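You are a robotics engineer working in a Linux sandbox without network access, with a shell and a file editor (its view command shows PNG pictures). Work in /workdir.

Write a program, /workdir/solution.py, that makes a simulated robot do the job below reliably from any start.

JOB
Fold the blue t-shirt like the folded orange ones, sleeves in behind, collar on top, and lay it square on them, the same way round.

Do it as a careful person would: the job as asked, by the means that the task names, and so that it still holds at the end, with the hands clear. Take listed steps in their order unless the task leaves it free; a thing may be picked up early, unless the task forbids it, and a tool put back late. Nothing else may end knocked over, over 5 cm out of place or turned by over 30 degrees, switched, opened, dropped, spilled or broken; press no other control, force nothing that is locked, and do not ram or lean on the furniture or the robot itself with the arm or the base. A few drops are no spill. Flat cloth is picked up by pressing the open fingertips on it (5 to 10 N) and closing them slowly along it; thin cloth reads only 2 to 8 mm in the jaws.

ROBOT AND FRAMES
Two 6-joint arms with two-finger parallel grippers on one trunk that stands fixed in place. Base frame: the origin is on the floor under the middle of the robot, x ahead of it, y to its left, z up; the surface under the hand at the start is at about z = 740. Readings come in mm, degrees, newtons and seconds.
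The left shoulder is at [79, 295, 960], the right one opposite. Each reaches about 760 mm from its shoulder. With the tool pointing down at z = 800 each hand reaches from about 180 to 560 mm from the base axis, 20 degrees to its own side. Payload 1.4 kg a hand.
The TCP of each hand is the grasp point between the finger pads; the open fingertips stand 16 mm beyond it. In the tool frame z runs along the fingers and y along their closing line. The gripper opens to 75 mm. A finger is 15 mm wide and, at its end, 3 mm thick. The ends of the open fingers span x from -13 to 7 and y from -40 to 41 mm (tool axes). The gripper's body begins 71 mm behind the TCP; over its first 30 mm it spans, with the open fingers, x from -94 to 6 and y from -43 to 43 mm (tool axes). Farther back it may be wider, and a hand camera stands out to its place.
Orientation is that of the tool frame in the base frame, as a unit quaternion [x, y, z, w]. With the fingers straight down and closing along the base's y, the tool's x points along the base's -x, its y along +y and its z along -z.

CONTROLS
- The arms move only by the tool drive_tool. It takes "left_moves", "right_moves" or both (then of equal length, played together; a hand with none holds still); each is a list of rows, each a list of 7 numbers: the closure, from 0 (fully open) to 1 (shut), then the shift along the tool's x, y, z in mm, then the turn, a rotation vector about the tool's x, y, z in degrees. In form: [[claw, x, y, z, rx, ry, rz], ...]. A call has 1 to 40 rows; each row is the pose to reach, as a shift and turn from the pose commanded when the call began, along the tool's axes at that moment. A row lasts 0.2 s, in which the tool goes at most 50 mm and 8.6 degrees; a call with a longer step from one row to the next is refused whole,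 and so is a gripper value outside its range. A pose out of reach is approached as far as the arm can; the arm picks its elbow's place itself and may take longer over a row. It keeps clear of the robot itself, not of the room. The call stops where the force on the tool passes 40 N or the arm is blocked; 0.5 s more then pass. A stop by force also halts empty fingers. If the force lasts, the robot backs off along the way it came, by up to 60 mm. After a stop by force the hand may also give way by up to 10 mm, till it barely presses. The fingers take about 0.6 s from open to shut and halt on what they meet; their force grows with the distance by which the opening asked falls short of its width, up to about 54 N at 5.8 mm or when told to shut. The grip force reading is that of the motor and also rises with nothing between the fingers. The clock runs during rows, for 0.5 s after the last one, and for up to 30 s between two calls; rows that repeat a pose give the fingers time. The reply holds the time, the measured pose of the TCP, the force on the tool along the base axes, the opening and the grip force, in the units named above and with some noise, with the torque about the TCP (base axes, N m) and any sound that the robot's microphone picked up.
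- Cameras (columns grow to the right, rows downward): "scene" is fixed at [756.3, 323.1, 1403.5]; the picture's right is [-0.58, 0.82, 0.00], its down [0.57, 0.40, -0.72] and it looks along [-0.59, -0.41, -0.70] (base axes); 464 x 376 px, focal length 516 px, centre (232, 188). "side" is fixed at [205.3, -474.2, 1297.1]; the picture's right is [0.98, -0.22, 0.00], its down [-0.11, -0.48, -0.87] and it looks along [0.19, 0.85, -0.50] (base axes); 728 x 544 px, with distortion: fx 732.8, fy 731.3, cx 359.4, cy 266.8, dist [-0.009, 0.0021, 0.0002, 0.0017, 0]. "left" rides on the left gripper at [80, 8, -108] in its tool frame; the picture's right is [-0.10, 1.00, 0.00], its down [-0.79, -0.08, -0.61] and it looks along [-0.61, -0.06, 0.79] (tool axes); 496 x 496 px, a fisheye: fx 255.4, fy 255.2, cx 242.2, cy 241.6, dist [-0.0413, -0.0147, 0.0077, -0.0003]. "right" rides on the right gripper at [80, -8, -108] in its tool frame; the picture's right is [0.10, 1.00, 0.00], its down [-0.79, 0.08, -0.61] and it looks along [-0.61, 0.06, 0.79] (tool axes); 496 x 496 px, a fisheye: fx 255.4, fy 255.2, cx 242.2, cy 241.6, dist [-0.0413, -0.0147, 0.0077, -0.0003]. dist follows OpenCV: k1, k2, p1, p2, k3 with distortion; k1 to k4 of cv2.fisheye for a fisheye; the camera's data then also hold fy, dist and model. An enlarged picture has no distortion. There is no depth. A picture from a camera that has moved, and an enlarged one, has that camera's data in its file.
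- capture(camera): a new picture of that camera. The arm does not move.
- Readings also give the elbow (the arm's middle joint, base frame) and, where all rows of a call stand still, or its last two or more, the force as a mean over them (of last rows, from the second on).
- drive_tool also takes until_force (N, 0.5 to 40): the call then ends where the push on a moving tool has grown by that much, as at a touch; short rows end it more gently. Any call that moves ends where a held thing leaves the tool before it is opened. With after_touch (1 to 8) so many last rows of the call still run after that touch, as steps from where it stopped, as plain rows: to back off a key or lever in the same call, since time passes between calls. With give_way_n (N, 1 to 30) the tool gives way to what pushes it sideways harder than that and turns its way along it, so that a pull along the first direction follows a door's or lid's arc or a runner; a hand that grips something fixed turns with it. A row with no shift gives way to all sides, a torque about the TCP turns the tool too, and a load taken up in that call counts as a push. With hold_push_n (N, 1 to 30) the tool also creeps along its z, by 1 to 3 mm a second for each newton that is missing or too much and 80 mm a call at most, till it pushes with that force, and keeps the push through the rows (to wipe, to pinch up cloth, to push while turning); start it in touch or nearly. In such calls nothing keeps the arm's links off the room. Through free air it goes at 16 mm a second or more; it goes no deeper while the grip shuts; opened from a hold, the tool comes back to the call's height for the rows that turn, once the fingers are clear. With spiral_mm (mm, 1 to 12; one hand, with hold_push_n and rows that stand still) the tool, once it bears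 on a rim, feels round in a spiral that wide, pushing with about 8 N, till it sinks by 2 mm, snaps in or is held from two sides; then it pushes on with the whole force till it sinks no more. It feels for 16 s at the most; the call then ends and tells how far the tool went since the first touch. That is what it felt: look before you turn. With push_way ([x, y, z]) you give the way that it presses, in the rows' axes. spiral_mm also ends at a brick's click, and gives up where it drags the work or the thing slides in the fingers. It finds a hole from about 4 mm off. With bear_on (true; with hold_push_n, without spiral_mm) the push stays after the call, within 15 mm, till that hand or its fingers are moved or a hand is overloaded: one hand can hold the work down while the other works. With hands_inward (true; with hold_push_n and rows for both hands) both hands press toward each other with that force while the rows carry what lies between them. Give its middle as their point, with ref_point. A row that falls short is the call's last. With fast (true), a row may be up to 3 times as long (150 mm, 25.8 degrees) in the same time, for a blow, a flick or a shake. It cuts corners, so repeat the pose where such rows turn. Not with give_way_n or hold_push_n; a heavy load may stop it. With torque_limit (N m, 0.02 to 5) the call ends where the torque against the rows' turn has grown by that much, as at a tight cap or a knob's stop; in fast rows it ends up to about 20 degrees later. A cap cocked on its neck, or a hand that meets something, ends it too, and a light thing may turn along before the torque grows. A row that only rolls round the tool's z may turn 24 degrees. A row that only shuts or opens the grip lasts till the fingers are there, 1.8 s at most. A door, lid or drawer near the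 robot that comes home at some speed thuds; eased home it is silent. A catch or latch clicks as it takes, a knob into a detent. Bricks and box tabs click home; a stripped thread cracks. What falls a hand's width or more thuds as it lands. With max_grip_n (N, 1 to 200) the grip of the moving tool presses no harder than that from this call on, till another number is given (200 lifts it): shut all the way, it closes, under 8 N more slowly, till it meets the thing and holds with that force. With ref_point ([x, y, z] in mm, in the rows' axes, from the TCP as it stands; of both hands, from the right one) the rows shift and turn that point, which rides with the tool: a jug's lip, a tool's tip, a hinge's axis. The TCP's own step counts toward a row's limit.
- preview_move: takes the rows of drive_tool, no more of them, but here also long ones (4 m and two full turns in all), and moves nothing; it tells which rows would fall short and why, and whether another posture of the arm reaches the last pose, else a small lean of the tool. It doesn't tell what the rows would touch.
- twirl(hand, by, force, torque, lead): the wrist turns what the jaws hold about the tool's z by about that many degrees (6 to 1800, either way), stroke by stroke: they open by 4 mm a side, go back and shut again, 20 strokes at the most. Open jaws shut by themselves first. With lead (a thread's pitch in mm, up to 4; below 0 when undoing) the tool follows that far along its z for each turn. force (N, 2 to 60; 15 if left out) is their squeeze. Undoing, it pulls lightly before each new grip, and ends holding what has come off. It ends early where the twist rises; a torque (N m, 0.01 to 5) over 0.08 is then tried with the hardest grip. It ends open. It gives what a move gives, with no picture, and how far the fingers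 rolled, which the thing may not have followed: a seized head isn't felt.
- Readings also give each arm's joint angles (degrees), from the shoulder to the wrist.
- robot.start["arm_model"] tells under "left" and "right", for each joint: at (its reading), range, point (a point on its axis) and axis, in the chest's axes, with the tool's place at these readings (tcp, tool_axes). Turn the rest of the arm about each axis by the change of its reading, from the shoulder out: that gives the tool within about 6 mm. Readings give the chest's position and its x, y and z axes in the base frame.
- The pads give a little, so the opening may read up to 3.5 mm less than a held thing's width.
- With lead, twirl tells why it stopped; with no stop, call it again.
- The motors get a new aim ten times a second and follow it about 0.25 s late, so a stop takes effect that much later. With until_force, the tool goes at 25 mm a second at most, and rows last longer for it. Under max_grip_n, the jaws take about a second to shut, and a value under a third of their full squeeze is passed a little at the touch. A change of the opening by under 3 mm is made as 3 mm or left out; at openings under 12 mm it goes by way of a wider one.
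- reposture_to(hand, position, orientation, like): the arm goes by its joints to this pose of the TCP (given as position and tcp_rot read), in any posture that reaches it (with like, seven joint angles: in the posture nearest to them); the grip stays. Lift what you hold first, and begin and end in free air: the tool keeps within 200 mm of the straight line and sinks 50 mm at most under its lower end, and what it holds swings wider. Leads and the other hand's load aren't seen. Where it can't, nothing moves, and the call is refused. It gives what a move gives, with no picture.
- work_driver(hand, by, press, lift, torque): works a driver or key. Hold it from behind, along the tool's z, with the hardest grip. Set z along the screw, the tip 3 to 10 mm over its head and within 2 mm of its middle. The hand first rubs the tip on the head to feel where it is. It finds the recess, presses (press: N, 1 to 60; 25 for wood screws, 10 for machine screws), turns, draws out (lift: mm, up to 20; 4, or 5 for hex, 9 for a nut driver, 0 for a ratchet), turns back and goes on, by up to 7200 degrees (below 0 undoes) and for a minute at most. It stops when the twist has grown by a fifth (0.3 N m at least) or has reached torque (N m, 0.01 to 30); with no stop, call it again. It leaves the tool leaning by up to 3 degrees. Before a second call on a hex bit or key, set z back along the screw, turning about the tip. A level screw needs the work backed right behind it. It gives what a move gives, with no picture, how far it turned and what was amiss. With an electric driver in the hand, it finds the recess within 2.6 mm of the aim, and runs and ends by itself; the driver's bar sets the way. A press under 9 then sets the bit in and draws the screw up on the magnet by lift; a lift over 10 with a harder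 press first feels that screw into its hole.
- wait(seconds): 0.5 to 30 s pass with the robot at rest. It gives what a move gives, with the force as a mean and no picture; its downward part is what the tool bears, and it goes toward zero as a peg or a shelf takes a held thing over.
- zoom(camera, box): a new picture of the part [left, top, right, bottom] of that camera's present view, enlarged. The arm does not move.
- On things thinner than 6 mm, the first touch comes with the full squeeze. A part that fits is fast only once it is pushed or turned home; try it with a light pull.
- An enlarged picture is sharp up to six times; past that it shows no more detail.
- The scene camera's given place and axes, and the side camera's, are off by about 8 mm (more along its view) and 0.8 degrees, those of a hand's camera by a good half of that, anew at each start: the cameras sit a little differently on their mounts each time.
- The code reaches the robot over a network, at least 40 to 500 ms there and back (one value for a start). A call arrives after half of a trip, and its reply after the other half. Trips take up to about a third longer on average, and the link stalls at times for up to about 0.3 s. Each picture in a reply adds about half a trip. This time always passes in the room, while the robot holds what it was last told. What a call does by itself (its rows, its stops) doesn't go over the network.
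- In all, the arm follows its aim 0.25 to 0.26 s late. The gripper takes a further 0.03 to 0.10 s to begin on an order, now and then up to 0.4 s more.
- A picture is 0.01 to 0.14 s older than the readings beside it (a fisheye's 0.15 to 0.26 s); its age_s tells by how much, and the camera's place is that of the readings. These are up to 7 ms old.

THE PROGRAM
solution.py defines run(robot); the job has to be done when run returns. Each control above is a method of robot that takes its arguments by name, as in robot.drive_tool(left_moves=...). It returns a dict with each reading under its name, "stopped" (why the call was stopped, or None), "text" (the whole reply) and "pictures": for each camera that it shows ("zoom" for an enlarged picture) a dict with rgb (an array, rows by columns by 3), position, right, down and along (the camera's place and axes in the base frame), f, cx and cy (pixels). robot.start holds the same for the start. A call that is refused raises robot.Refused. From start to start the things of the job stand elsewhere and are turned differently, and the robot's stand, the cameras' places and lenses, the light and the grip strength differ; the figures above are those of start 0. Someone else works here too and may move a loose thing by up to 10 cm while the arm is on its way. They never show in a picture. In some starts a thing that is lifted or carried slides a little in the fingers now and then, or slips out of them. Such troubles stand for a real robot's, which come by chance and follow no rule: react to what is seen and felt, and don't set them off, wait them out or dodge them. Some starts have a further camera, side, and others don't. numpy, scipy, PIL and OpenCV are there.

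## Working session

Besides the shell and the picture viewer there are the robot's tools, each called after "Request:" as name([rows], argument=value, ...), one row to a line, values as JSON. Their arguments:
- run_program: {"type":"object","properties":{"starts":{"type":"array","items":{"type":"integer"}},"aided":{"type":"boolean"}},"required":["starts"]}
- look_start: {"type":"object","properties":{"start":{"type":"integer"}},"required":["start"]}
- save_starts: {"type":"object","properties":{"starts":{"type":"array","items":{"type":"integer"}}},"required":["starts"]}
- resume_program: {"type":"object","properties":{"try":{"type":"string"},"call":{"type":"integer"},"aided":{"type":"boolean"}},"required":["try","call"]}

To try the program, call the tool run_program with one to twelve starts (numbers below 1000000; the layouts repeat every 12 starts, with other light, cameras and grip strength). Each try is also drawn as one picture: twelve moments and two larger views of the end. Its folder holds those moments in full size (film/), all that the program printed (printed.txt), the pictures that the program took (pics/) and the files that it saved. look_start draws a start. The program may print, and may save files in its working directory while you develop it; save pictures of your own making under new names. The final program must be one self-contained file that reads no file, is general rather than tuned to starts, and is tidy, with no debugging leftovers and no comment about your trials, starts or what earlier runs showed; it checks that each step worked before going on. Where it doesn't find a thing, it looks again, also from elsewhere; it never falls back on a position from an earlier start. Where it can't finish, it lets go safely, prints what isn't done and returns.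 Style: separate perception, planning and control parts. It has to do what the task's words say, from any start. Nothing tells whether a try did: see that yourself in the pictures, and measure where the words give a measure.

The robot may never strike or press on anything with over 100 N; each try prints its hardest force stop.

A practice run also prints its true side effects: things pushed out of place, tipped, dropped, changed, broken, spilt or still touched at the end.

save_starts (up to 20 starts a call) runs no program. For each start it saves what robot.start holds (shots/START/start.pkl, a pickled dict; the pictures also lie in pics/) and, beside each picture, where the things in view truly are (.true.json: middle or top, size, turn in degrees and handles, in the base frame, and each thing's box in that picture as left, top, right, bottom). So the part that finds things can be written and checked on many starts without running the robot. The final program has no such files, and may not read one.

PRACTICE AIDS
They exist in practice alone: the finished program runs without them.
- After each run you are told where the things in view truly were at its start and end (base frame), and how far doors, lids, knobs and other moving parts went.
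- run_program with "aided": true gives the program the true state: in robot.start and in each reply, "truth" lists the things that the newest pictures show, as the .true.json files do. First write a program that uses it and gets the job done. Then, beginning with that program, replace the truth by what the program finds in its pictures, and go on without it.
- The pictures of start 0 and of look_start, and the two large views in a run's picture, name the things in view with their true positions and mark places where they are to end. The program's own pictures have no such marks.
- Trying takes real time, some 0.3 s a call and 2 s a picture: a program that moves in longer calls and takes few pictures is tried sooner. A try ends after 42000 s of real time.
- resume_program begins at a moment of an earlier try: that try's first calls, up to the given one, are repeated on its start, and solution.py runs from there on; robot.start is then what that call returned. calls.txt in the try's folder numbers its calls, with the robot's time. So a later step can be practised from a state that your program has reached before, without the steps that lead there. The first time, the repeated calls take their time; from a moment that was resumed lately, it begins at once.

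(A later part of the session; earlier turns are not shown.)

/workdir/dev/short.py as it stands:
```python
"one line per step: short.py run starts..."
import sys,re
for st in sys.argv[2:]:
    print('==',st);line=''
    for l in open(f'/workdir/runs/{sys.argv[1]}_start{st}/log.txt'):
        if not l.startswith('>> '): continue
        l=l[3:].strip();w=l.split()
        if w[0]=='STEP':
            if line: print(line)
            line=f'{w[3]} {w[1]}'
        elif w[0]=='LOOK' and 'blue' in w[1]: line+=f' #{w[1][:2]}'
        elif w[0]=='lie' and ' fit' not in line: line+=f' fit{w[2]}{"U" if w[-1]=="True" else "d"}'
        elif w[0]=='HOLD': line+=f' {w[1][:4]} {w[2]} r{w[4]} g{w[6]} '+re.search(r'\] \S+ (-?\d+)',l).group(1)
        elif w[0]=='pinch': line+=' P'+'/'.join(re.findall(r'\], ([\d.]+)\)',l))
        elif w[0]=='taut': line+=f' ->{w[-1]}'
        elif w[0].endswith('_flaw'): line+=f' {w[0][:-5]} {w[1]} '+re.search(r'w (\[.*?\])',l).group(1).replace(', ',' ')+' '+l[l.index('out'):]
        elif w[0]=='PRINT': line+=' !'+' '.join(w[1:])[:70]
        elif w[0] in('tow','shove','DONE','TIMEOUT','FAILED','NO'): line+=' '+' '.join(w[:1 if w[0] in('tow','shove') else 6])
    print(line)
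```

View /tmp/m.png

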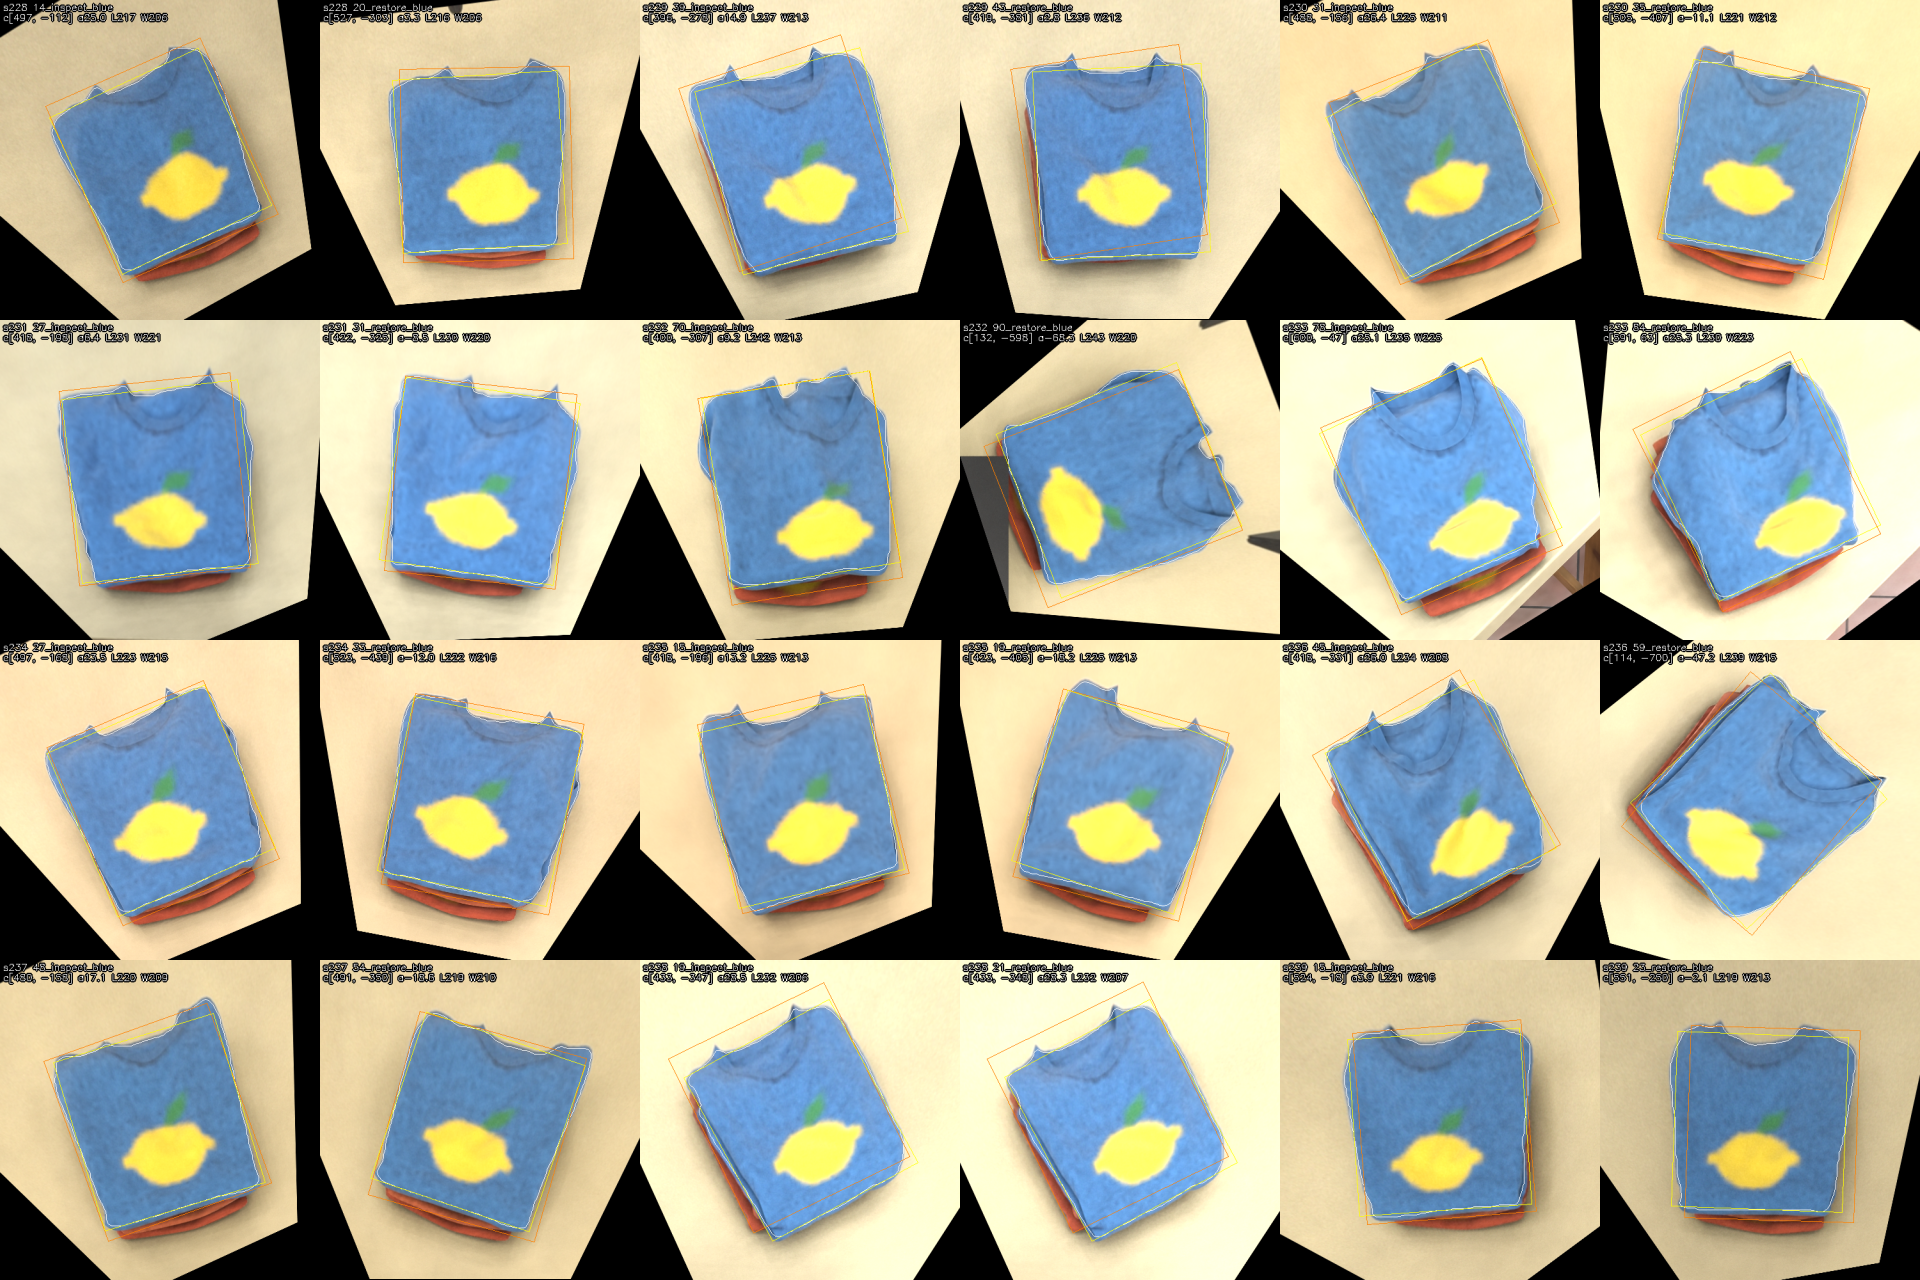

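```bash
cd /workdir; python3 dev/short.py 050 233 234 237 238
```

```text
== 233
28 spread #02 shove NO ROOM point 6/12 L3 -3.3 !spread: the arms have no room for this move
38 spread #04 shove
52 spread #06 shove !spread: stopped in row 10 (left hand): the force on the tool passed it
68 spread #08 shove
82 spread #10 shove
96 spread #12 fit292d outl 7.6 r0 g0.0 173 P3.1/8.1 ->426
124 spread #13 fit-30U outl 4.6 r0 g-0.0 414 P4.0/3.6 ->506
142 spread #14 fit245d hem 2.7 r0 g-0.0 292 P6.5/3.8 ->310
158 spread #15 fit696d seam 1.5 r0 g1.0 358 P3.1/3.8 ->341
174 spread #16 fit436U outl 4.5 r1 g0.8 339 P4.3/4.9 ->378
190 spread #17 fit408d seam 1.9 r0 g1.0 375 P3.2/4.1 ->423
208 spread #18 fit594U fold 0.7 r0 g1.0 413 P4.1/5.9 ->440
226 tuck #19 fit706U !flaws [0.5 0.3 0.1 0. 0.2] 1.0 -23.0
232 spread fit706U fold 0.0 r0 g1.0 416 P4.1/5.0 ->441
242 tuck #20 fit705U !flaws [0.5 0.3 0.1 0.1 0.6] -7.0 -9.0 P4.0/3.4
252 halve #21 strip 0.76 [215 192 185 187 202] out 15 fill 0.87 print [67, 19] crease 50 P8.5/8.6
262 stack #22 packet 0.92 [187 209 223 227 225] out 18 fill 0.86 print [-56, 23] crease 369 shove
274 stack #24 packet 1.06 [181 209 219 226 223] out 18 fill 0.86 print [-56, 23] crease 425 shove
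288 stack #26 packet 0.97 [181 205 219 224 223] out 18 fill 0.85 print [-57, 24] crease 375 P7.4/9.0
302 inspect #28 packet 1.35 [192 226 241 240 208] out 9 fill 0.87 print [-69, 34] crease 519 packet 1.35 [192 226 241 240 208] out 9 fill 0.87 print [-69, 34] crease 519
310 restore #30 shove
322 restore #32 shove
334 restore #34
342 fetch #36 P7.6
354 spread #38 shove !spread: stopped in row 7 (left hand): the force on the tool passed its
370 spread #40 shove !spread: stopped in row 11 (left hand): the force on the tool passed it
386 spread #42 shove
400 spread #44 shove
414 spread #46 fit3U NO HOLD
424 fetch P7.0
432 spread #47 fit266d outl 5.9 r0 g0.0 339 P7.0/4.3 ->400
450 spread #48 fit246d outl 5.1 r1 g0.0 293 P7.0/5.0 ->360
468 spread #49 fit373d outl 5.3 r8 g-0.0 297 P5.0/3.6 ->389
486 spread #50 fit317d outl 7.0 r6 g0.0 195 P4.5/5.4 ->282
504 spread #51 fit268U outl 5.8 r1 g-0.0 270 P4.0/6.1 ->358
522 spread #52 fit385d seam 2.0 r0 g1.0 356 P3.1/4.3 ->429
540 spread #53 fit364U seam 3.4 r1 g1.0 398 P2.5/4.0 ->454
558 spread #54 fit704U fold 0.3 r0 g1.0 406 P5.4/4.7 ->440
574 tuck #55 fit432U !flaws [0.3 0.6 0.5 0.6 0.9] -21.0 7.0 P3.1/3.6
584 halve #56 strip 1.0 [193 176 165 172 202] out 19 fill 0.86 print [65, 24] crease 212 tow P3.4
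594 halve #57 strip 1.17 [191 178 173 178 198] out 16 fill 0.88 print [69, 29] crease 94
600 spread fit421U outl 6.4 r0 g0.0 401 P4.9/5.2 ->364
610 spread #58 fit124U outl 5.5 r0 g-0.0 322 P5.9/4.9 ->349
626 spread #59 fit305d hem 5.5 r1 g-0.0 246 P4.9/5.6 ->310
644 spread #60 fit566d outl 7.0 r16 g-0.0 352 P5.2/8.6 ->390
662 spread #61 fit270d hem 5.0 r0 g-0.0 204 P8.3/4.3 ->220
678 spread #62 fit398U seam 1.9 r1 g1.0 319 P4.3/7.6 ->351
694 spread #63 fit630U seam 3.1 r3 g1.0 374 P4.3/5.2 ->404
712 spread #64 fit634U fold 0.7 r0 g1.0 398 P3.8/6.3 ->431
730 tuck #65 #66 #67 fit771U !flaws [0.4 1. 0.3 0.1 0.2] 17.0 6.0 P5.0/4.3
752 halve #68 strip 1.05 [206 196 180 185 189] out 13 fill 0.89 print [63, -26] crease 144 tow P2.2
762 halve #69 strip 1.04 [199 200 184 189 191] out 8 fill 0.93 print [63, -26] crease 81 P7.0/6.3
772 stack #70 packet 0.84 [191 207 217 229 223] out 14 fill 0.86 print [-54, -17] crease 138 shove
784 stack #72 packet 0.82 [193 205 216 228 219] out 13 fill 0.86 print [-52, -18] crease 138 shove
798 stack #74 packet 0.78 [194 207 219 230 222] out 13 fill 0.87 print [-53, -17] crease 106 P6.5/5.9
812 inspect #76 packet 1.57 [192 214 234 254 229] out 20 fill 0.81 print [-66, -11] crease 138 packet 1.24 [192 214 234 254 229] out 20 fill 0.81 print [-66, -11] crease 138 P8.8/5.9
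824 inspect #78 packet 1.34 [195 223 241 239 182] out 13 fill 0.84 print [-83, -17] crease 538
832 restore #80 shove
844 restore #82 shove
856 restore #84
864 fetch #86 P7.9
876 spread #88 shove !spread: stopped in row 14 (left hand): the force on the tool passed it
892 spread #90 shove !spread: stopped in row 5 (left hand): the force on the tool passed its
908 spread #92 shove
922 spread #94 shove
936 spread #96 shove
950 spread #98 fit248U NO HOLD
960 fetch P5.9
968 spread #99 fit273U outl 6.0 r0 g0.0 369 P3.4/7.0 ->513
988 spread #10 fit443d outl 4.5 r0 g-0.0 438 P3.4/5.2 ->500
1006 spread #10 fit264d hem 3.0 r0 g-0.0 287 P5.0/6.1 ->291
1022 spread #10 fit475U seam 3.1 r5 g1.0 273 P6.3/7.0 ->296
1038 spread #10 fit49U outl 5.7 r0 g0.0 219 P4.3/4.0 ->283
1056 spread #10 fit294U outl 6.5 r5 g0.0 212 P4.9/3.2 ->237
1072 spread #10 fit345d outl 5.8 r3 g-0.0 258 P6.7/7.6 ->339
1090 spread #10 fit392d hem 5.1 r0 g-0.0 324
1096 fetch P7.4
1104 spread #10 fit439d outl 5.7 r0 g-0.0 425 P4.1/5.6 ->507
1122 spread #10 fit239d NO HOLD
1128 fetch P5.2 TIMEOUT
== 234
28 spread #02 fit294d outl 7.4 r0 g-0.0 189 P3.1/1.3 ->227
44 spread #03 fit396d hem 4.4 r0 g0.0 253 P4.4/4.4 ->239
60 spread #04 fit412U outl 5.6 r12 g-0.0 256 P3.7/5.1 ->278
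76 spread #05 fit300U outl 6.0 r3 g0.0 399 P4.4/8.1 ->472
94 spread #06 fit187U outl 4.9 r0 g-0.0 314 P4.8/5.3 ->354
110 spread #07 fit444d seam 2.5 r0 g1.0 320 P4.6/3.5 ->416
128 spread #08 fit502U fold 1.9 r0 g1.0 391 P3.3/4.0 ->424
146 tuck #09 fit658U !flaws [ 0.9 0.4 0.4 0.1 -0.4] -20.0 -5.0 P4.4/3.7
156 halve #10 strip 0.9 [206 186 175 177 182] out 24 fill 0.87 print [74, 13] crease 44 P7.5/3.7
168 stack #11 packet 2.84 [178 222 221 197 201] out 24 fill 0.83 print [-24, -6] crease 1138
174 spread fit99U outl 7.5 r0 g-0.0 206 P8.4/6.8 ->214
184 spread #12 fit257U hem 5.7 r0 g-0.0 237 P4.2/7.0 ->238
200 spread #13 fit442d seam 5.6 r1 g1.0 267 P3.5/7.9 ->338
218 spread #14 fit574U fold 1.5 r0 g1.0 395 P3.3/5.9 ->427
236 tuck #15 fit810U !flaws [0.3 0.3 0.2 0. 0.2] 24.0 -9.0 P3.5/3.5
246 halve #16 strip 0.57 [195 182 186 189 198] out 10 fill 0.94 print [75, 14] crease 6 P8.1/7.5
256 stack #17 packet 1.09 [200 217 229 236 201] out 19 fill 0.86 print [-25, 12] crease 288 shove
270 stack #19 packet 1.09 [198 214 229 236 202] out 19 fill 0.85 print [-25, 12] crease 288 shove
284 stack #21 packet 1.08 [200 215 229 234 200] out 20 fill 0.85 print [-25, 12] crease 294 shove
298 stack #23 packet 1.09 [199 214 230 239 201] out 21 fill 0.86 print [-25, 12] crease 262 P6.2/7.0
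312 inspect #25 packet 1.06 [198 210 210 221 215] out 6 fill 0.93 print [-26, 14] crease 0 packet 1.06 [198 210 210 221 215] out 6 fill 0.93 print [-26, 14] crease 0 P5.9/6.2
324 inspect #27 packet 0.69 [200 212 217 227 224] out 8 fill 0.91 print [-41, 12] crease 0 stack 0.53 [192 208 217 230 225] out 9 fill 0.91 print [-32, 13] crease 0
332 restore #29 shove
344 restore #31 shove
356 restore #33 DONE None False
== 237
28 spread #02 fit307d outl 7.8 r0 g0.0 166 P4.1/8.7 ->366
50 spread #03 fit92U outl 5.7 r0 g-0.0 273 P6.7/7.2 ->284
66 spread #04 fit352d outl 5.5 r0 g-0.0 284 P4.1/6.1 ->363
84 spread #05 fit269U outl 5.3 r7 g-0.2 297 P7.2/6.4 ->300
100 spread #06 fit489d seam 0.8 r0 g-1.0 369 P3.5/4.1 ->397
118 spread #07 fit647U hem 3.2 r7 g0.0 257 P5.5/3.2 ->260
134 spread #08 fit473d seam 1.8 r1 g1.0 358 P4.3/2.9 ->390
150 spread #09 fit431U fold 4.8 r0 g1.0 379 P5.5/3.8 ->418
166 tuck #10 fit549U !flaws [ 0.2 2.1 0.7 0.1 -0.3] 24.0 -39.0
172 spread fit549U fold 0.8 r0 g1.0 408 P4.6/3.8 ->442
182 tuck #11 fit652U !flaws [ 0.4 0.4 0.1 0. -0.2] 24.0 0.0 P4.6/3.8
192 halve #12 strip 1.07 [191 179 175 169 175] out 9 fill 0.91 print [71, -27] crease 12
198 spread fit338U outl 6.4 r0 g0.0 419 P7.5/7.0 ->406
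208 spread #13 fit589U fold 0.9 r0 g1.0 405 P6.4/4.9 ->434 !spread: a hand fell short
230 spread #14 fit719d seam 0.5 r0 g1.0 370 P3.2/3.2 ->430
248 spread #15 fit935U fold 0.0 r0 g1.0 419 P4.1/5.2 ->465
266 tuck #16 fit710U !flaws [ 0.5 0.2 0.1 0. -0.4] 3.0 -11.0 P4.6/5.2
276 halve #17 strip 0.45 [195 185 179 180 188] out 12 fill 0.92 print [68, 7] crease 194 P6.1/6.4
286 stack #18 packet 0.72 [182 203 215 226 223] out 8 fill 0.88 print [-40, 13] crease 0 shove
300 stack #20 packet 0.72 [180 201 213 223 222] out 7 fill 0.88 print [-40, 13] crease 0 P8.7/4.1
314 inspect #22 packet 1.46 [200 213 231 247 237] out 14 fill 0.88 print [-40, 2] crease 0 packet 1.13 [200 213 231 247 237] out 14 fill 0.88 print [-40, 2] crease 0 P6.4/4.9
326 inspect #24 packet 1.47 [213 226 243 249 217] out 9 fill 0.86 print [-59, 4] crease 88
334 restore #26 shove
346 restore #28 shove
358 restore #30
366 fetch #32 P73.9 !fetch: stopped in row 16 (left hand): the force on the tool passed its
376 fetch #33 P0.0 !fetch: a pinch came up empty
386 fetch #34 P0.0 !fetch: a pinch came up empty
396 spread #35
402 fetch P7.5
410 spread #37 fit199U outl 7.0 r1 g0.0 211 P3.2/8.4 ->298
432 spread #38 fit207U outl 4.9 r0 g-0.0 342 P2.6/3.5 ->481
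452 spread #39 fit280U outl 6.1 r2 g0.0 219 P6.1/4.9 ->305
470 spread #40 fit464d seam 3.4 r0 g1.0 288 P2.6/2.9 ->412
490 spread #41 fit824U fold 0.1 r0 g1.0 410 P4.6/4.3 ->433
508 tuck #42 fit761U !flaws [ 0.4 0.3 0.1 0. -0.2] -5.0 7.0 P5.5/4.3
518 halve #43 strip 0.51 [201 189 179 175 175] out 14 fill 0.88 print [69, -1] crease 12 P5.8/6.1
530 stack #44 packet 0.65 [185 188 191 196 189] out 5 fill 0.91 print [-36, 1] crease 0 shove
544 stack #46 packet 0.66 [183 188 188 193 185] out 5 fill 0.92 print [-36, 0] crease 0 P8.1/6.7
558 inspect #48 packet 0.69 [196 206 211 221 216] out 7 fill 0.89 print [-51, -3] crease 0 stack 0.35 [197 203 211 219 221] out 8 fill 0.89 print [-42, -3] crease 0
566 restore #50 shove
578 restore #52 shove
590 restore #54 DONE None False
== 238
28 spread #02 fit290d outl 7.7 r0 g0.0 169 P2.7/8.0 ->392
52 spread #03 fit217U outl 5.7 r0 g-0.0 196 P6.8/7.2 ->172
68 spread #04 fit282d hem 5.1 r1 g0.0 316 P9.1/6.1 ->325
84 spread #05 fit482U outl 6.3 r11 g0.0 349 P8.7/3.4 ->393
102 spread #06 fit198U outl 4.7 r0 g0.0 307 P6.5/4.9 ->327
118 spread #07 fit363d outl 5.3 r1 g-0.0 338 P6.5/4.2 ->357
134 spread #08 fit424U fold 2.9 r0 g1.0 407 P5.3/4.2 ->448
150 tuck #09 fit675U !flaws [0.8 0.3 0.2 0.1 0.8] 16.0 -23.0
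156 spread fit675U fold 0.3 r0 g1.0 413 P3.4/3.8 ->442
166 tuck #10 fit634U !flaws [0.2 0.6 0.2 0. 0.2] 2.0 -24.0
172 spread fit634U fold 0.8 r0 g1.0 411 P3.4/3.8 ->449
182 tuck #11 fit656U !flaws [0.5 0.2 0.4 0.1 0.4] -3.0 -30.0
188 spread fit656U seam 2.2 r3 g1.0 409 P4.2/5.7 ->445
198 spread #12 fit757U fold 1.4 r0 g1.0 406 P5.3/4.2 ->436
214 tuck #13 fit849U !flaws [0.3 0.3 0.2 0. 0.1] -20.0 21.0
220 spread fit849U seam 1.5 r0 g1.0 388 P4.2/3.4 ->408
230 spread #14 fit889U fold 1.3 r0 g1.0 410 P4.2/3.4 ->439
246 tuck #15 fit878U !flaws [0.2 0.3 0.2 0. 0.1] 1.0 5.0 P4.6/3.4
256 halve #16 strip 0.46 [204 186 186 186 180] out 12 fill 0.9 print [62, 7] crease 0 P7.2/7.6
266 stack #17 packet 0.87 [197 206 221 235 222] out 15 fill 0.86 print [-51, 7] crease 162 P6.5/6.1
282 inspect #19 packet 0.41 [195 206 212 213 198] out 5 fill 0.93 print [-49, 2] crease 44 stack 0.85 [202 208 214 210 187] out 19 fill 0.92 print [-64, -6] crease 81
290 restore #21 DONE None False
```

```bash
cd /workdir; cat src/h_job.py
```

```text
# ======================================================================================
# The job. Each step looks whether the one before it worked, acts, and names the step that follows.
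# ======================================================================================

MAX_STEPS = 90  # after so many the shirt is not spread again
LAST_STEPS = 14  # so many more may finish what is begun
STEPS_TO_REFOLD = 12
MENDED = 8.0  # by so much the sides of the folded shirt come right as it is carried to the pile
LIGHT_PULL = 30.0  # by so much the hands aim beyond the length of the cloth that they lay out
FOUR_LAYERS = 4.9  # the least that they read in the jaws
SKIM = 2.5  # how much higher than where it has pressed on the table a hand pushes the pile
MOST_SLIP, SHEARED = 12.0, 36.0  # of the upper orange shirt on the lower: for laying the blue one, and for pushing on
PILE_RIM = np.array([6.0, 8.0])  # by so much the rounded pile is longer and wider than it looks


class Job:
    def __init__(self, robot):
        self.calibration = Calibration(robot.start)
        self.arms = Arms(robot, self.calibration)
        self.space = self.arms.space
        self.planner = self.laid = self.stacked = self.shoved = None
        self.pile_home = self.print_home = self.slip = None
        self.whereabouts = np.array([450.0, 0.0])
        self.random = np.random.default_rng(0)
        self.creep = FOLD_CREEP
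        self.steps = self.lays = self.squarings = self.vain_searches = 0
        self.tried, self.balked, self.pushed, self.pile_seen = [], [], False, False
        self.undone = "the blue shirt is not folded"

    def do(self):
        self.get_bearings()
        self.go_on(self.spread)
        if self.pile_astray:
            self.steps = MAX_STEPS
            self.go_on(self.restore)

    def go_on(self, step):
        """Take step after step. One that fails is tried again with more care, and at last given up for another."""
        resorts = {self.spread: (3, self.fetch), self.stack: (6, self.spread), self.inspect: (3, self.restore),
                   self.restore: (6, self.begin_again)}
        failures = 0
        while step and self.steps < MAX_STEPS + LAST_STEPS * (step not in (self.fetch, self.spread)):
            self.steps += 0.4 if step in (self.stack, self.restore) else 1
            self.space.caution = 7.0 * (failures % 3)
            try:
                step, failures = step(), 0
            except (Failure, ValueError, self.arms.robot.Refused) as trouble:
                if self.vain_searches > 3:
                    raise
                print(f"{step.__name__}: {trouble}")
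                self.set_down()
                patience, resort = resorts.get(step, (3, self.spread))
                step, failures = (step, failures + 1) if failures + 1 < patience else (resort, 0)

    @property
    def tolerance(self):
        """How large a flaw is let pass on the way: more as the chances to do better run out."""
        return np.interp(self.steps, [MAX_STEPS / 3, MAX_STEPS], [1.0, 1.3])

    @property
    def pattern(self):
        """The size of a folded shirt. The pile looks larger than that if it is seen aslant or has been sheared."""
        return min(self.pile_home, self.space.pile, key=lambda pile: pile.length * pile.width)

    def varied(self, hold):
        """The hold at a cost that keeps the job from going round in circles."""
        if hold.kind == "outline":
            return replace(hold, cost=hold.cost + np.clip(0.1 * (len(self.tried) - 5), 0, 0.5) * self.random.uniform(-1, 1))
        return replace(hold, cost=hold.cost + 0.6 * max(self.tried[-5:].count(hold.kind) - 1, 0))

    def hopeless(self, hold, survey):
        """Whether this is one more poor hold after many that have not opened the shirt."""
        return (hold.cost > 5 and survey.area < 100e3 and len(self.tried) >= 6 and "alone" not in self.tried[-7:]
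                and set(self.tried[-3:]) <= {"outline", "hem"})

    # ---- Looking ----

    def take_pictures(self, poses):
        with self.arms.route() as route:
            route.swing({hand: poses.get(hand, survey_pose(hand, self.whereabouts)) for hand in HANDS}, QUICK)
            route.pause(2)
        return [self.arms.picture(hand) for hand in poses]

    def sweep(self):
        return [picture for joints in SWEEP
                for picture in self.take_pictures({hand: pose_at(hand, np.array(joints, float)) for hand in HANDS})]

    def search(self, colour, heights, pictures=None):
        """Roughly where the garment of this colour is, from the picture of a sweep that shows it best."""
        surveys = [Survey([picture], self.calibration.table, colour, heights) for picture in pictures or self.sweep()]
        found = [survey for survey in surveys if survey.found]
        self.vain_searches = 0 if found else self.vain_searches + 1
        if not found:
            raise Failure(f"nothing {colour.__name__} is on the table")
        return max(found, key=lambda survey: survey.plumpness + 0.3 * survey.face_up).centre

    def get_bearings(self):
        pictures = self.sweep()
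        if self.calibration.fit(pictures) < 0.6 and self.calibration.fit(self.sweep()) < 0.4:
            raise Failure("the table's edges are not clear")
        self.arms.take_bearings()
        pictures = [self.calibration.locate(picture) for picture in pictures]
        self.whereabouts = self.search(Picture.blue, FLAT, pictures)
        self.look_at_pile(self.search(Picture.orange, PILED, pictures))

    def survey(self, poses, colour, heights):
        pictures = self.take_pictures(poses)
        survey = Survey(pictures, self.calibration.table, colour, heights)
        if survey.found:
            outline = at_height(survey.outline, heights[-1])
            pictures = [self.arms.picture(picture.hand, picture.box_around(outline)) for picture in pictures]
            survey = Survey(pictures, self.calibration.table, colour, heights)
        return survey

    def overlook(self, place):
        near = min(HANDS, key=lambda hand: norm(place - shoulder(hand)[:2]))
        return {near: overlook_pose(self.space, near, place)}

    def note_pile(self, pile):
        """The pile is seen to stand here. A way of shoving that has hardly moved it is remembered."""
        if self.shoved and norm(pile.centre - self.shoved.pile.centre) < self.shoved.stroke / 2 - 15:
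            self.balked.append(self.shoved.pusher)
        self.space.pile, self.shoved, self.pile_seen = pile, None, True
        self.pile_home = self.pile_home if self.pushed else pile
        self.planner = Planner(self.space, self.pile_home, self.balked)

    def look_at_pile(self, place):
        for _ in range(3):
            survey = self.survey(self.overlook(place), Picture.orange, PILED)
            if survey.found and survey.face_up and (not survey.cut_off or norm(survey.centre - place) < 25):
                seen = Rectangle.around(survey.outline).facing(survey.centre - survey.print_centre)
                self.print_home = self.print_home if self.pushed else seen.local(survey.print_centre)
                self.slip = 2 * (seen.local(survey.print_centre) - self.print_home)
                return self.note_pile(Rectangle(seen.centre, seen.angle, *PILE_RIM + [seen.length, seen.width]))
            place = survey.centre if survey.found else self.search(Picture.orange, PILED)
        raise Failure("the pile of orange shirts was not found")

    def look_at_shirt(self, heights=FLAT):
        for attempt in range(3):
            poses = {} if heights == STACKED else {hand: survey_pose(hand, self.whereabouts) for hand in HANDS}
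            if attempt == 1 or not poses:
                poses.update(self.overlook(self.whereabouts))
            survey = self.survey(poses, Picture.blue, heights)
            self.whereabouts = survey.centre if survey.found else self.search(Picture.blue, FLAT)
            if survey.found and (attempt == 2 or not survey.cut_off):
                return survey
        raise Failure("the blue shirt was not found")

    # ---- Handling ----

    def pinch(self, poses, width, slide=(0.0, 0.0)):
        with self.arms.route() as route:
            add_pinch(route, poses, width, slide)
        if not all(self.arms.holds_cloth(hand) for hand in poses):
            raise Failure("a pinch came up empty")

    def pinch_through(self, poses):
        """Pinch the strip, and once more where the jaws have missed the side that is folded in."""
        self.pinch(poses, WIDE)
        thin = [hand for hand in HANDS if self.arms.opening(hand) < FOUR_LAYERS]
        if thin:
            with contextlib.suppress(Unreachable), self.arms.route() as route:
                add_second_bite(route, thin)

    def pull_taut(self, span, height):
        """Spread the hands till they lag behind their aim; returns the gap to aim at for a light pull. The cloth
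        stretches by about as much as the arms lag."""
        lag = 0.0
        with contextlib.suppress(Unreachable):
            while lag < 20 and span.gap < 600:
                with self.arms.route() as route:
                    route.move(span.moved(wider=55).poses(self.space, height), BRISK)
                    route.pause(1)
                span = span.moved(wider=55)
                lag = span.gap - norm(self.arms.pose("left")[:3] - self.arms.pose("right")[:3])
        return span.gap - max(2 * lag - LIGHT_PULL, 0)

    def tow(self, tow):
        self.pinch({tow.hand: tow.pose}, NARROW, -(GRIP - 3) * heading(tow.stops[0][2]))
        with self.arms.route() as route:
            add_tow(route, tow.hand, tow.stops)
        self.whereabouts = tow.stops[-1][0] - 100 * heading(tow.stops[-1][2])

    def shove(self, shove):
        """Feel for the table beside the pile and push along it, or drag the pile by its top."""
        hand, add_legs, rise, self.shoved = shove.pusher.hand, add_drag, 0.0, shove
        if isinstance(shove.pusher, Pusher):
            with self.arms.route() as route:
                add_probe(route, hand, backed(shove.poses[0]), shove.pusher.width)
            add_legs, rise = add_shove, np.clip(self.arms.pose(hand)[2] - TABLE_Z, -14, 12) + SKIM
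        self.space.pile, self.pushed, self.pile_seen = None, True, False
        try:
            with self.arms.route(rise) as route:
                add_legs(route, hand, shove.poses)
        finally:
            self.space.pile = shove.end

    def set_down(self):
        """After a mishap: lay on the table whatever still hangs from the hands, open the jaws and lift them."""
        for attempt in range(4):
            self.arms.take_bearings()
            holding = [hand for hand in HANDS if self.arms.holds_cloth(hand) and self.arms.pose(hand)[2] > TABLE_Z + 100]
            try:
                with self.arms.route() as route:
                    route.jaws([hand for hand in HANDS if hand not in holding], OPENING)
                    route.pause(2)
                    if len(holding) == 2 and attempt == 0:
                        add_plain_lay(route, self.planner.home)
                    elif holding:
                        add_lowering(route, holding[-1], self.planner.lowerings[holding[-1]].span.moved(wider=-60 * attempt))
                    add_retreat(route, 30.0 * attempt)
                if holding:
                    self.laid, self.whereabouts = None, self.planner.home.span.moved(150).middle
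                return
            except Failure as trouble:
                print(f"letting go: {trouble}")
        self.arms.open_jaws()

    @property
    def pile_astray(self):
        return self.pushed and misplacement(self.space.pile, self.pile_home) > 1.5

    # ---- Steps ----

    def fetch(self, survey=None):
        """One hand takes the shirt by a corner, lets all the rest fall free and lays it where both hands reach it. From
        the pile it is taken by its fold, so that hem and collar fall apart."""
        survey = survey or self.look_at_shirt(STACKED if self.stacked else FLAT)
        corners = [corner for corner in survey.corners() if not self.stacked or self.space.pile.local(corner.tip)[0] < 0]
        hand, pose = self.planner.fetching(corners or survey.corners(), self.laid)
        span = self.planner.lowerings[hand].span
        with self.arms.route() as route:
            route.move({OTHER[hand]: parked(OTHER[hand])}, QUICK)
        self.laid, self.undone, self.tried = None, "the blue shirt is not folded", self.tried + ["alone"]
        self.pinch({hand: pose}, WIDE)
        self.stacked, self.pile_seen, self.whereabouts = None, self.pile_seen and not self.stacked, span.middle
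        laid = Laid("alone", [span.place(hand)] * 2, [self.arms.opening(hand)], unit(span.middle - span.place(hand)), (1, 0))
        with self.arms.route() as route:
            route.shift([hand], [0, 0, 60], BRISK)
            add_lowering(route, hand, span, shakes=2)
        self.laid = laid
        return self.spread

    def spread(self, survey=None):
        """Hang the shirt from both hands, shake it and lay it out; from a fold line, this makes the first long fold."""
        if not self.pile_seen:
            self.look_at_pile(self.space.pile.centre)
        survey = survey or self.look_at_shirt()
        if self.space.pile.outside(survey.outline).min() < -25:
            return self.fetch(survey)
        shoves = self.planner.clearing(Rectangle.around(survey.outline))
        if shoves:
            self.shove(shoves[0])
            return self.spread
        lie = Lie(survey, self.laid)
        plan = self.planner.spreading(lie, [self.varied(hold) for hold in possible_holds(lie, self.laid, self.creep)], self.arms.row)
        if not plan or self.hopeless(plan[0], survey):
            return self.fetch(survey)
        hold, poses, lay = plan
        self.tried.append(hold.kind)
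        self.pinch(poses, hold.width)
        counts = 1 + self.laid.times_held(hold.spots) if self.laid else (1, 1)
        thicknesses, height = [self.arms.opening(hand) for hand in HANDS], hold.hang + 70
        with self.arms.route() as route:
            hanging = add_hanging(route, lay, height)
        self.laid, gap = None, self.pull_taut(hanging, height)
        hold = replace(hold, bunched=survey.area < 62e3 and gap < 370 and sum(thicknesses) > 2 * FOUR_LAYERS + 1)
        hanging, lay = replace(hanging, gap=gap - 10), self.planner.widened(lay, hold, gap, self.arms.row)
        with contextlib.suppress(Unreachable), self.arms.route() as route:
            route.move(hanging.poses(self.space, height), BRISK)
            add_shakes(route, hanging, height)
        with self.arms.route() as route:
            add_spreading(route, lay, hold)
        self.laid = Laid(hold.kind, [lay.span.place(hand) for hand in HANDS], thicknesses,
                         np.sign(lay.travel) * heading(lay.span.angle), counts)
        self.whereabouts = lay.span.moved(0.45 * lay.travel).middle
        return self.tuck if hold.collar else self.spread

    def tuck(self):
        """Fold the second side in behind, which leaves a strip."""
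        survey = self.look_at_shirt()
        off, fold = second_fold(Lie(survey, self.laid), self.tolerance)
        self.creep = np.clip(self.creep - np.clip(off / 2, -10, 10), FOLD_CREEP - 20, FOLD_CREEP + 20)
        if fold is None or self.tried.count("fold") < 3 and not self.planner.halvable(*fold):
            return self.spread(survey)
        poses, way = self.planner.tucking(*fold)
        self.pinch(poses, NARROW, GRIP * fold[1])
        with self.arms.route() as route:
            add_tuck(route, Span.held_by(poses), way)
        self.laid, self.tried = None, []
        return self.halve

    def halve(self):
        """Lift the strip by its middle and lay it with the lower half underneath."""
        survey = self.look_at_shirt(FOLDED)
        strip = survey.face_up and survey.frame(survey.print_centre - survey.centre)
        if not strip or strip_flaw(survey, strip) > self.tolerance:
            return self.spread(survey)
        waist = cross_section(survey, strip, strip.length / 2 - FOLDED_LENGTH * min(strip.length / 462, 1))
        plan = self.planner.halving(waist.moved(wider=-2 * SIDE_INSET), strip.width + 15, self.arms.row)
        if not plan:
            self.tow(self.planner.haul(strip))
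            return self.halve
        poses, lay = plan
        self.pinch_through(poses)
        with self.arms.route() as route:
            add_halving(route, lay)
        self.whereabouts, self.lays = lay.span.moved(HALF_HANG / 2).middle, 0
        return self.stack

    def stack(self):
        """Push the pile to where both hands reach over it, square it up and lay the folded shirt on it."""
        survey = self.look_at_shirt(FOLDED)
        packet = survey.face_up and survey.frame(survey.centre - survey.print_centre)
        if not packet or not self.worth_laying(survey, packet):
            return self.spread(survey)
        self.undone = "the folded blue shirt is not on the pile"
        self.look_at_pile(self.space.pile.centre)
        shoves = self.planner.berthing(packet)
        shoves = self.squaring(SHEARED if shoves else MOST_SLIP, packet) or shoves
        if not shoves:
            return self.lay_on_pile(survey, packet)
        self.shove(shoves[0])
        return self.stack

    def squaring(self, most_slip, garment):
        """The push that squares up the pile, if it needs one."""
        if norm(self.slip) < most_slip + 3 * self.squarings:
            return []
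        self.squarings += 1
        return self.planner.squaring(self.slip, garment)

    def worth_laying(self, survey, packet):
        return packet_flaw(survey, packet, self.pattern, MENDED) < 1.3 * self.tolerance

    def lay_on_pile(self, survey, packet):
        fold, chest = (cross_section(survey, packet, along - packet.length / 2) for along in (GRIP + 8, 175))
        poses = self.planner.stacking(fold.moved(wider=-2 * SIDE_INSET))
        self.pinch(poses, NARROW, (GRIP - 3) * packet.along)
        held = Span.held_by({hand: self.arms.pose(hand) for hand in HANDS})
        held = replace(held, floor=self.space.ground(packet.centre), toes=stacking_toes(held, chest.gap))
        self.stacked = None
        with self.arms.route() as route:
            add_stacking(route, held, *self.planner.pile_lay(packet, held))
        self.lays += 1
        return self.inspect

    def pile_under(self, survey):
        """The pile where it was last seen, unless it shows elsewhere from under the shirt."""
        pile = self.space.pile
        whole = self.survey(self.overlook(pile.centre), Picture.blue_or_orange, (PILED[0], STACKED[-1]))
        bounds = (whole if whole.found else survey).bounds(pile)
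        showing = (bounds - survey.bounds(pile)) * [[-1], [1]] > 20
        return replace(pile, centre=pile.point(*(showing * (bounds - pile.bounds)).sum(0)))

    def look_at_stack(self):
        """See the shirt on the pile; the pile under it has moved as the shirt has."""
        self.whereabouts = self.space.pile.centre
        survey = self.look_at_shirt(STACKED)
        packet = survey.frame(self.space.pile.along)
        self.stacked = self.stacked or (self.pile_under(survey), packet)
        self.note_pile(self.stacked[0].carried(self.stacked[1], packet))
        return survey, packet

    def inspect(self):
        """See whether the shirt is neat and lies square on the pile; if it is only askew or flared, lay it again."""
        survey, packet = self.look_at_stack()
        if not survey.face_up or packet_flaw(survey, packet, self.pattern) > 1:
            self.undone = "the blue shirt is not neatly folded"
        elif stack_flaw(survey, self.space.pile) > 1:
            self.undone = "the blue shirt does not lie square on the pile"
        else:
            self.undone = None
        if self.undone and self.lays < 2 and survey.face_up and self.worth_laying(survey, packet):
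            return self.lay_on_pile(survey, packet)
        return self.restore

    def restore(self):
        """Push the pile back to where it stood."""
        if self.stacked:
            garment, lowest = None, self.pile_under(self.look_at_stack()[0])
            self.slip = lowest.local(self.space.pile.centre)
        else:
            garment = Rectangle.around(self.look_at_shirt().outline)
            self.look_at_pile(self.space.pile.centre)
        shoves = self.squaring(SHEARED, garment) or self.pushed and self.planner.homing(garment)
        if shoves:
            self.shove(shoves[0])
            return self.restore
        return self.begin_again()

    def begin_again(self):
        """If the shirt on the pile will not do, take it off and fold it anew."""
        return self.fetch if self.undone and self.steps < MAX_STEPS - STEPS_TO_REFOLD else None


def run(robot):
    job = Job(robot)
    try:
        job.do()
    except (Failure, robot.Refused) as trouble:
        print(f"Gave up: {trouble}")
    job.set_down()
    print(f"Not done: {job.undone}." if job.undone else "The blue shirt lies folded on the pile.")
    if job.pile_astray:
        print("Not done: the pile is not back where it stood.")
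```

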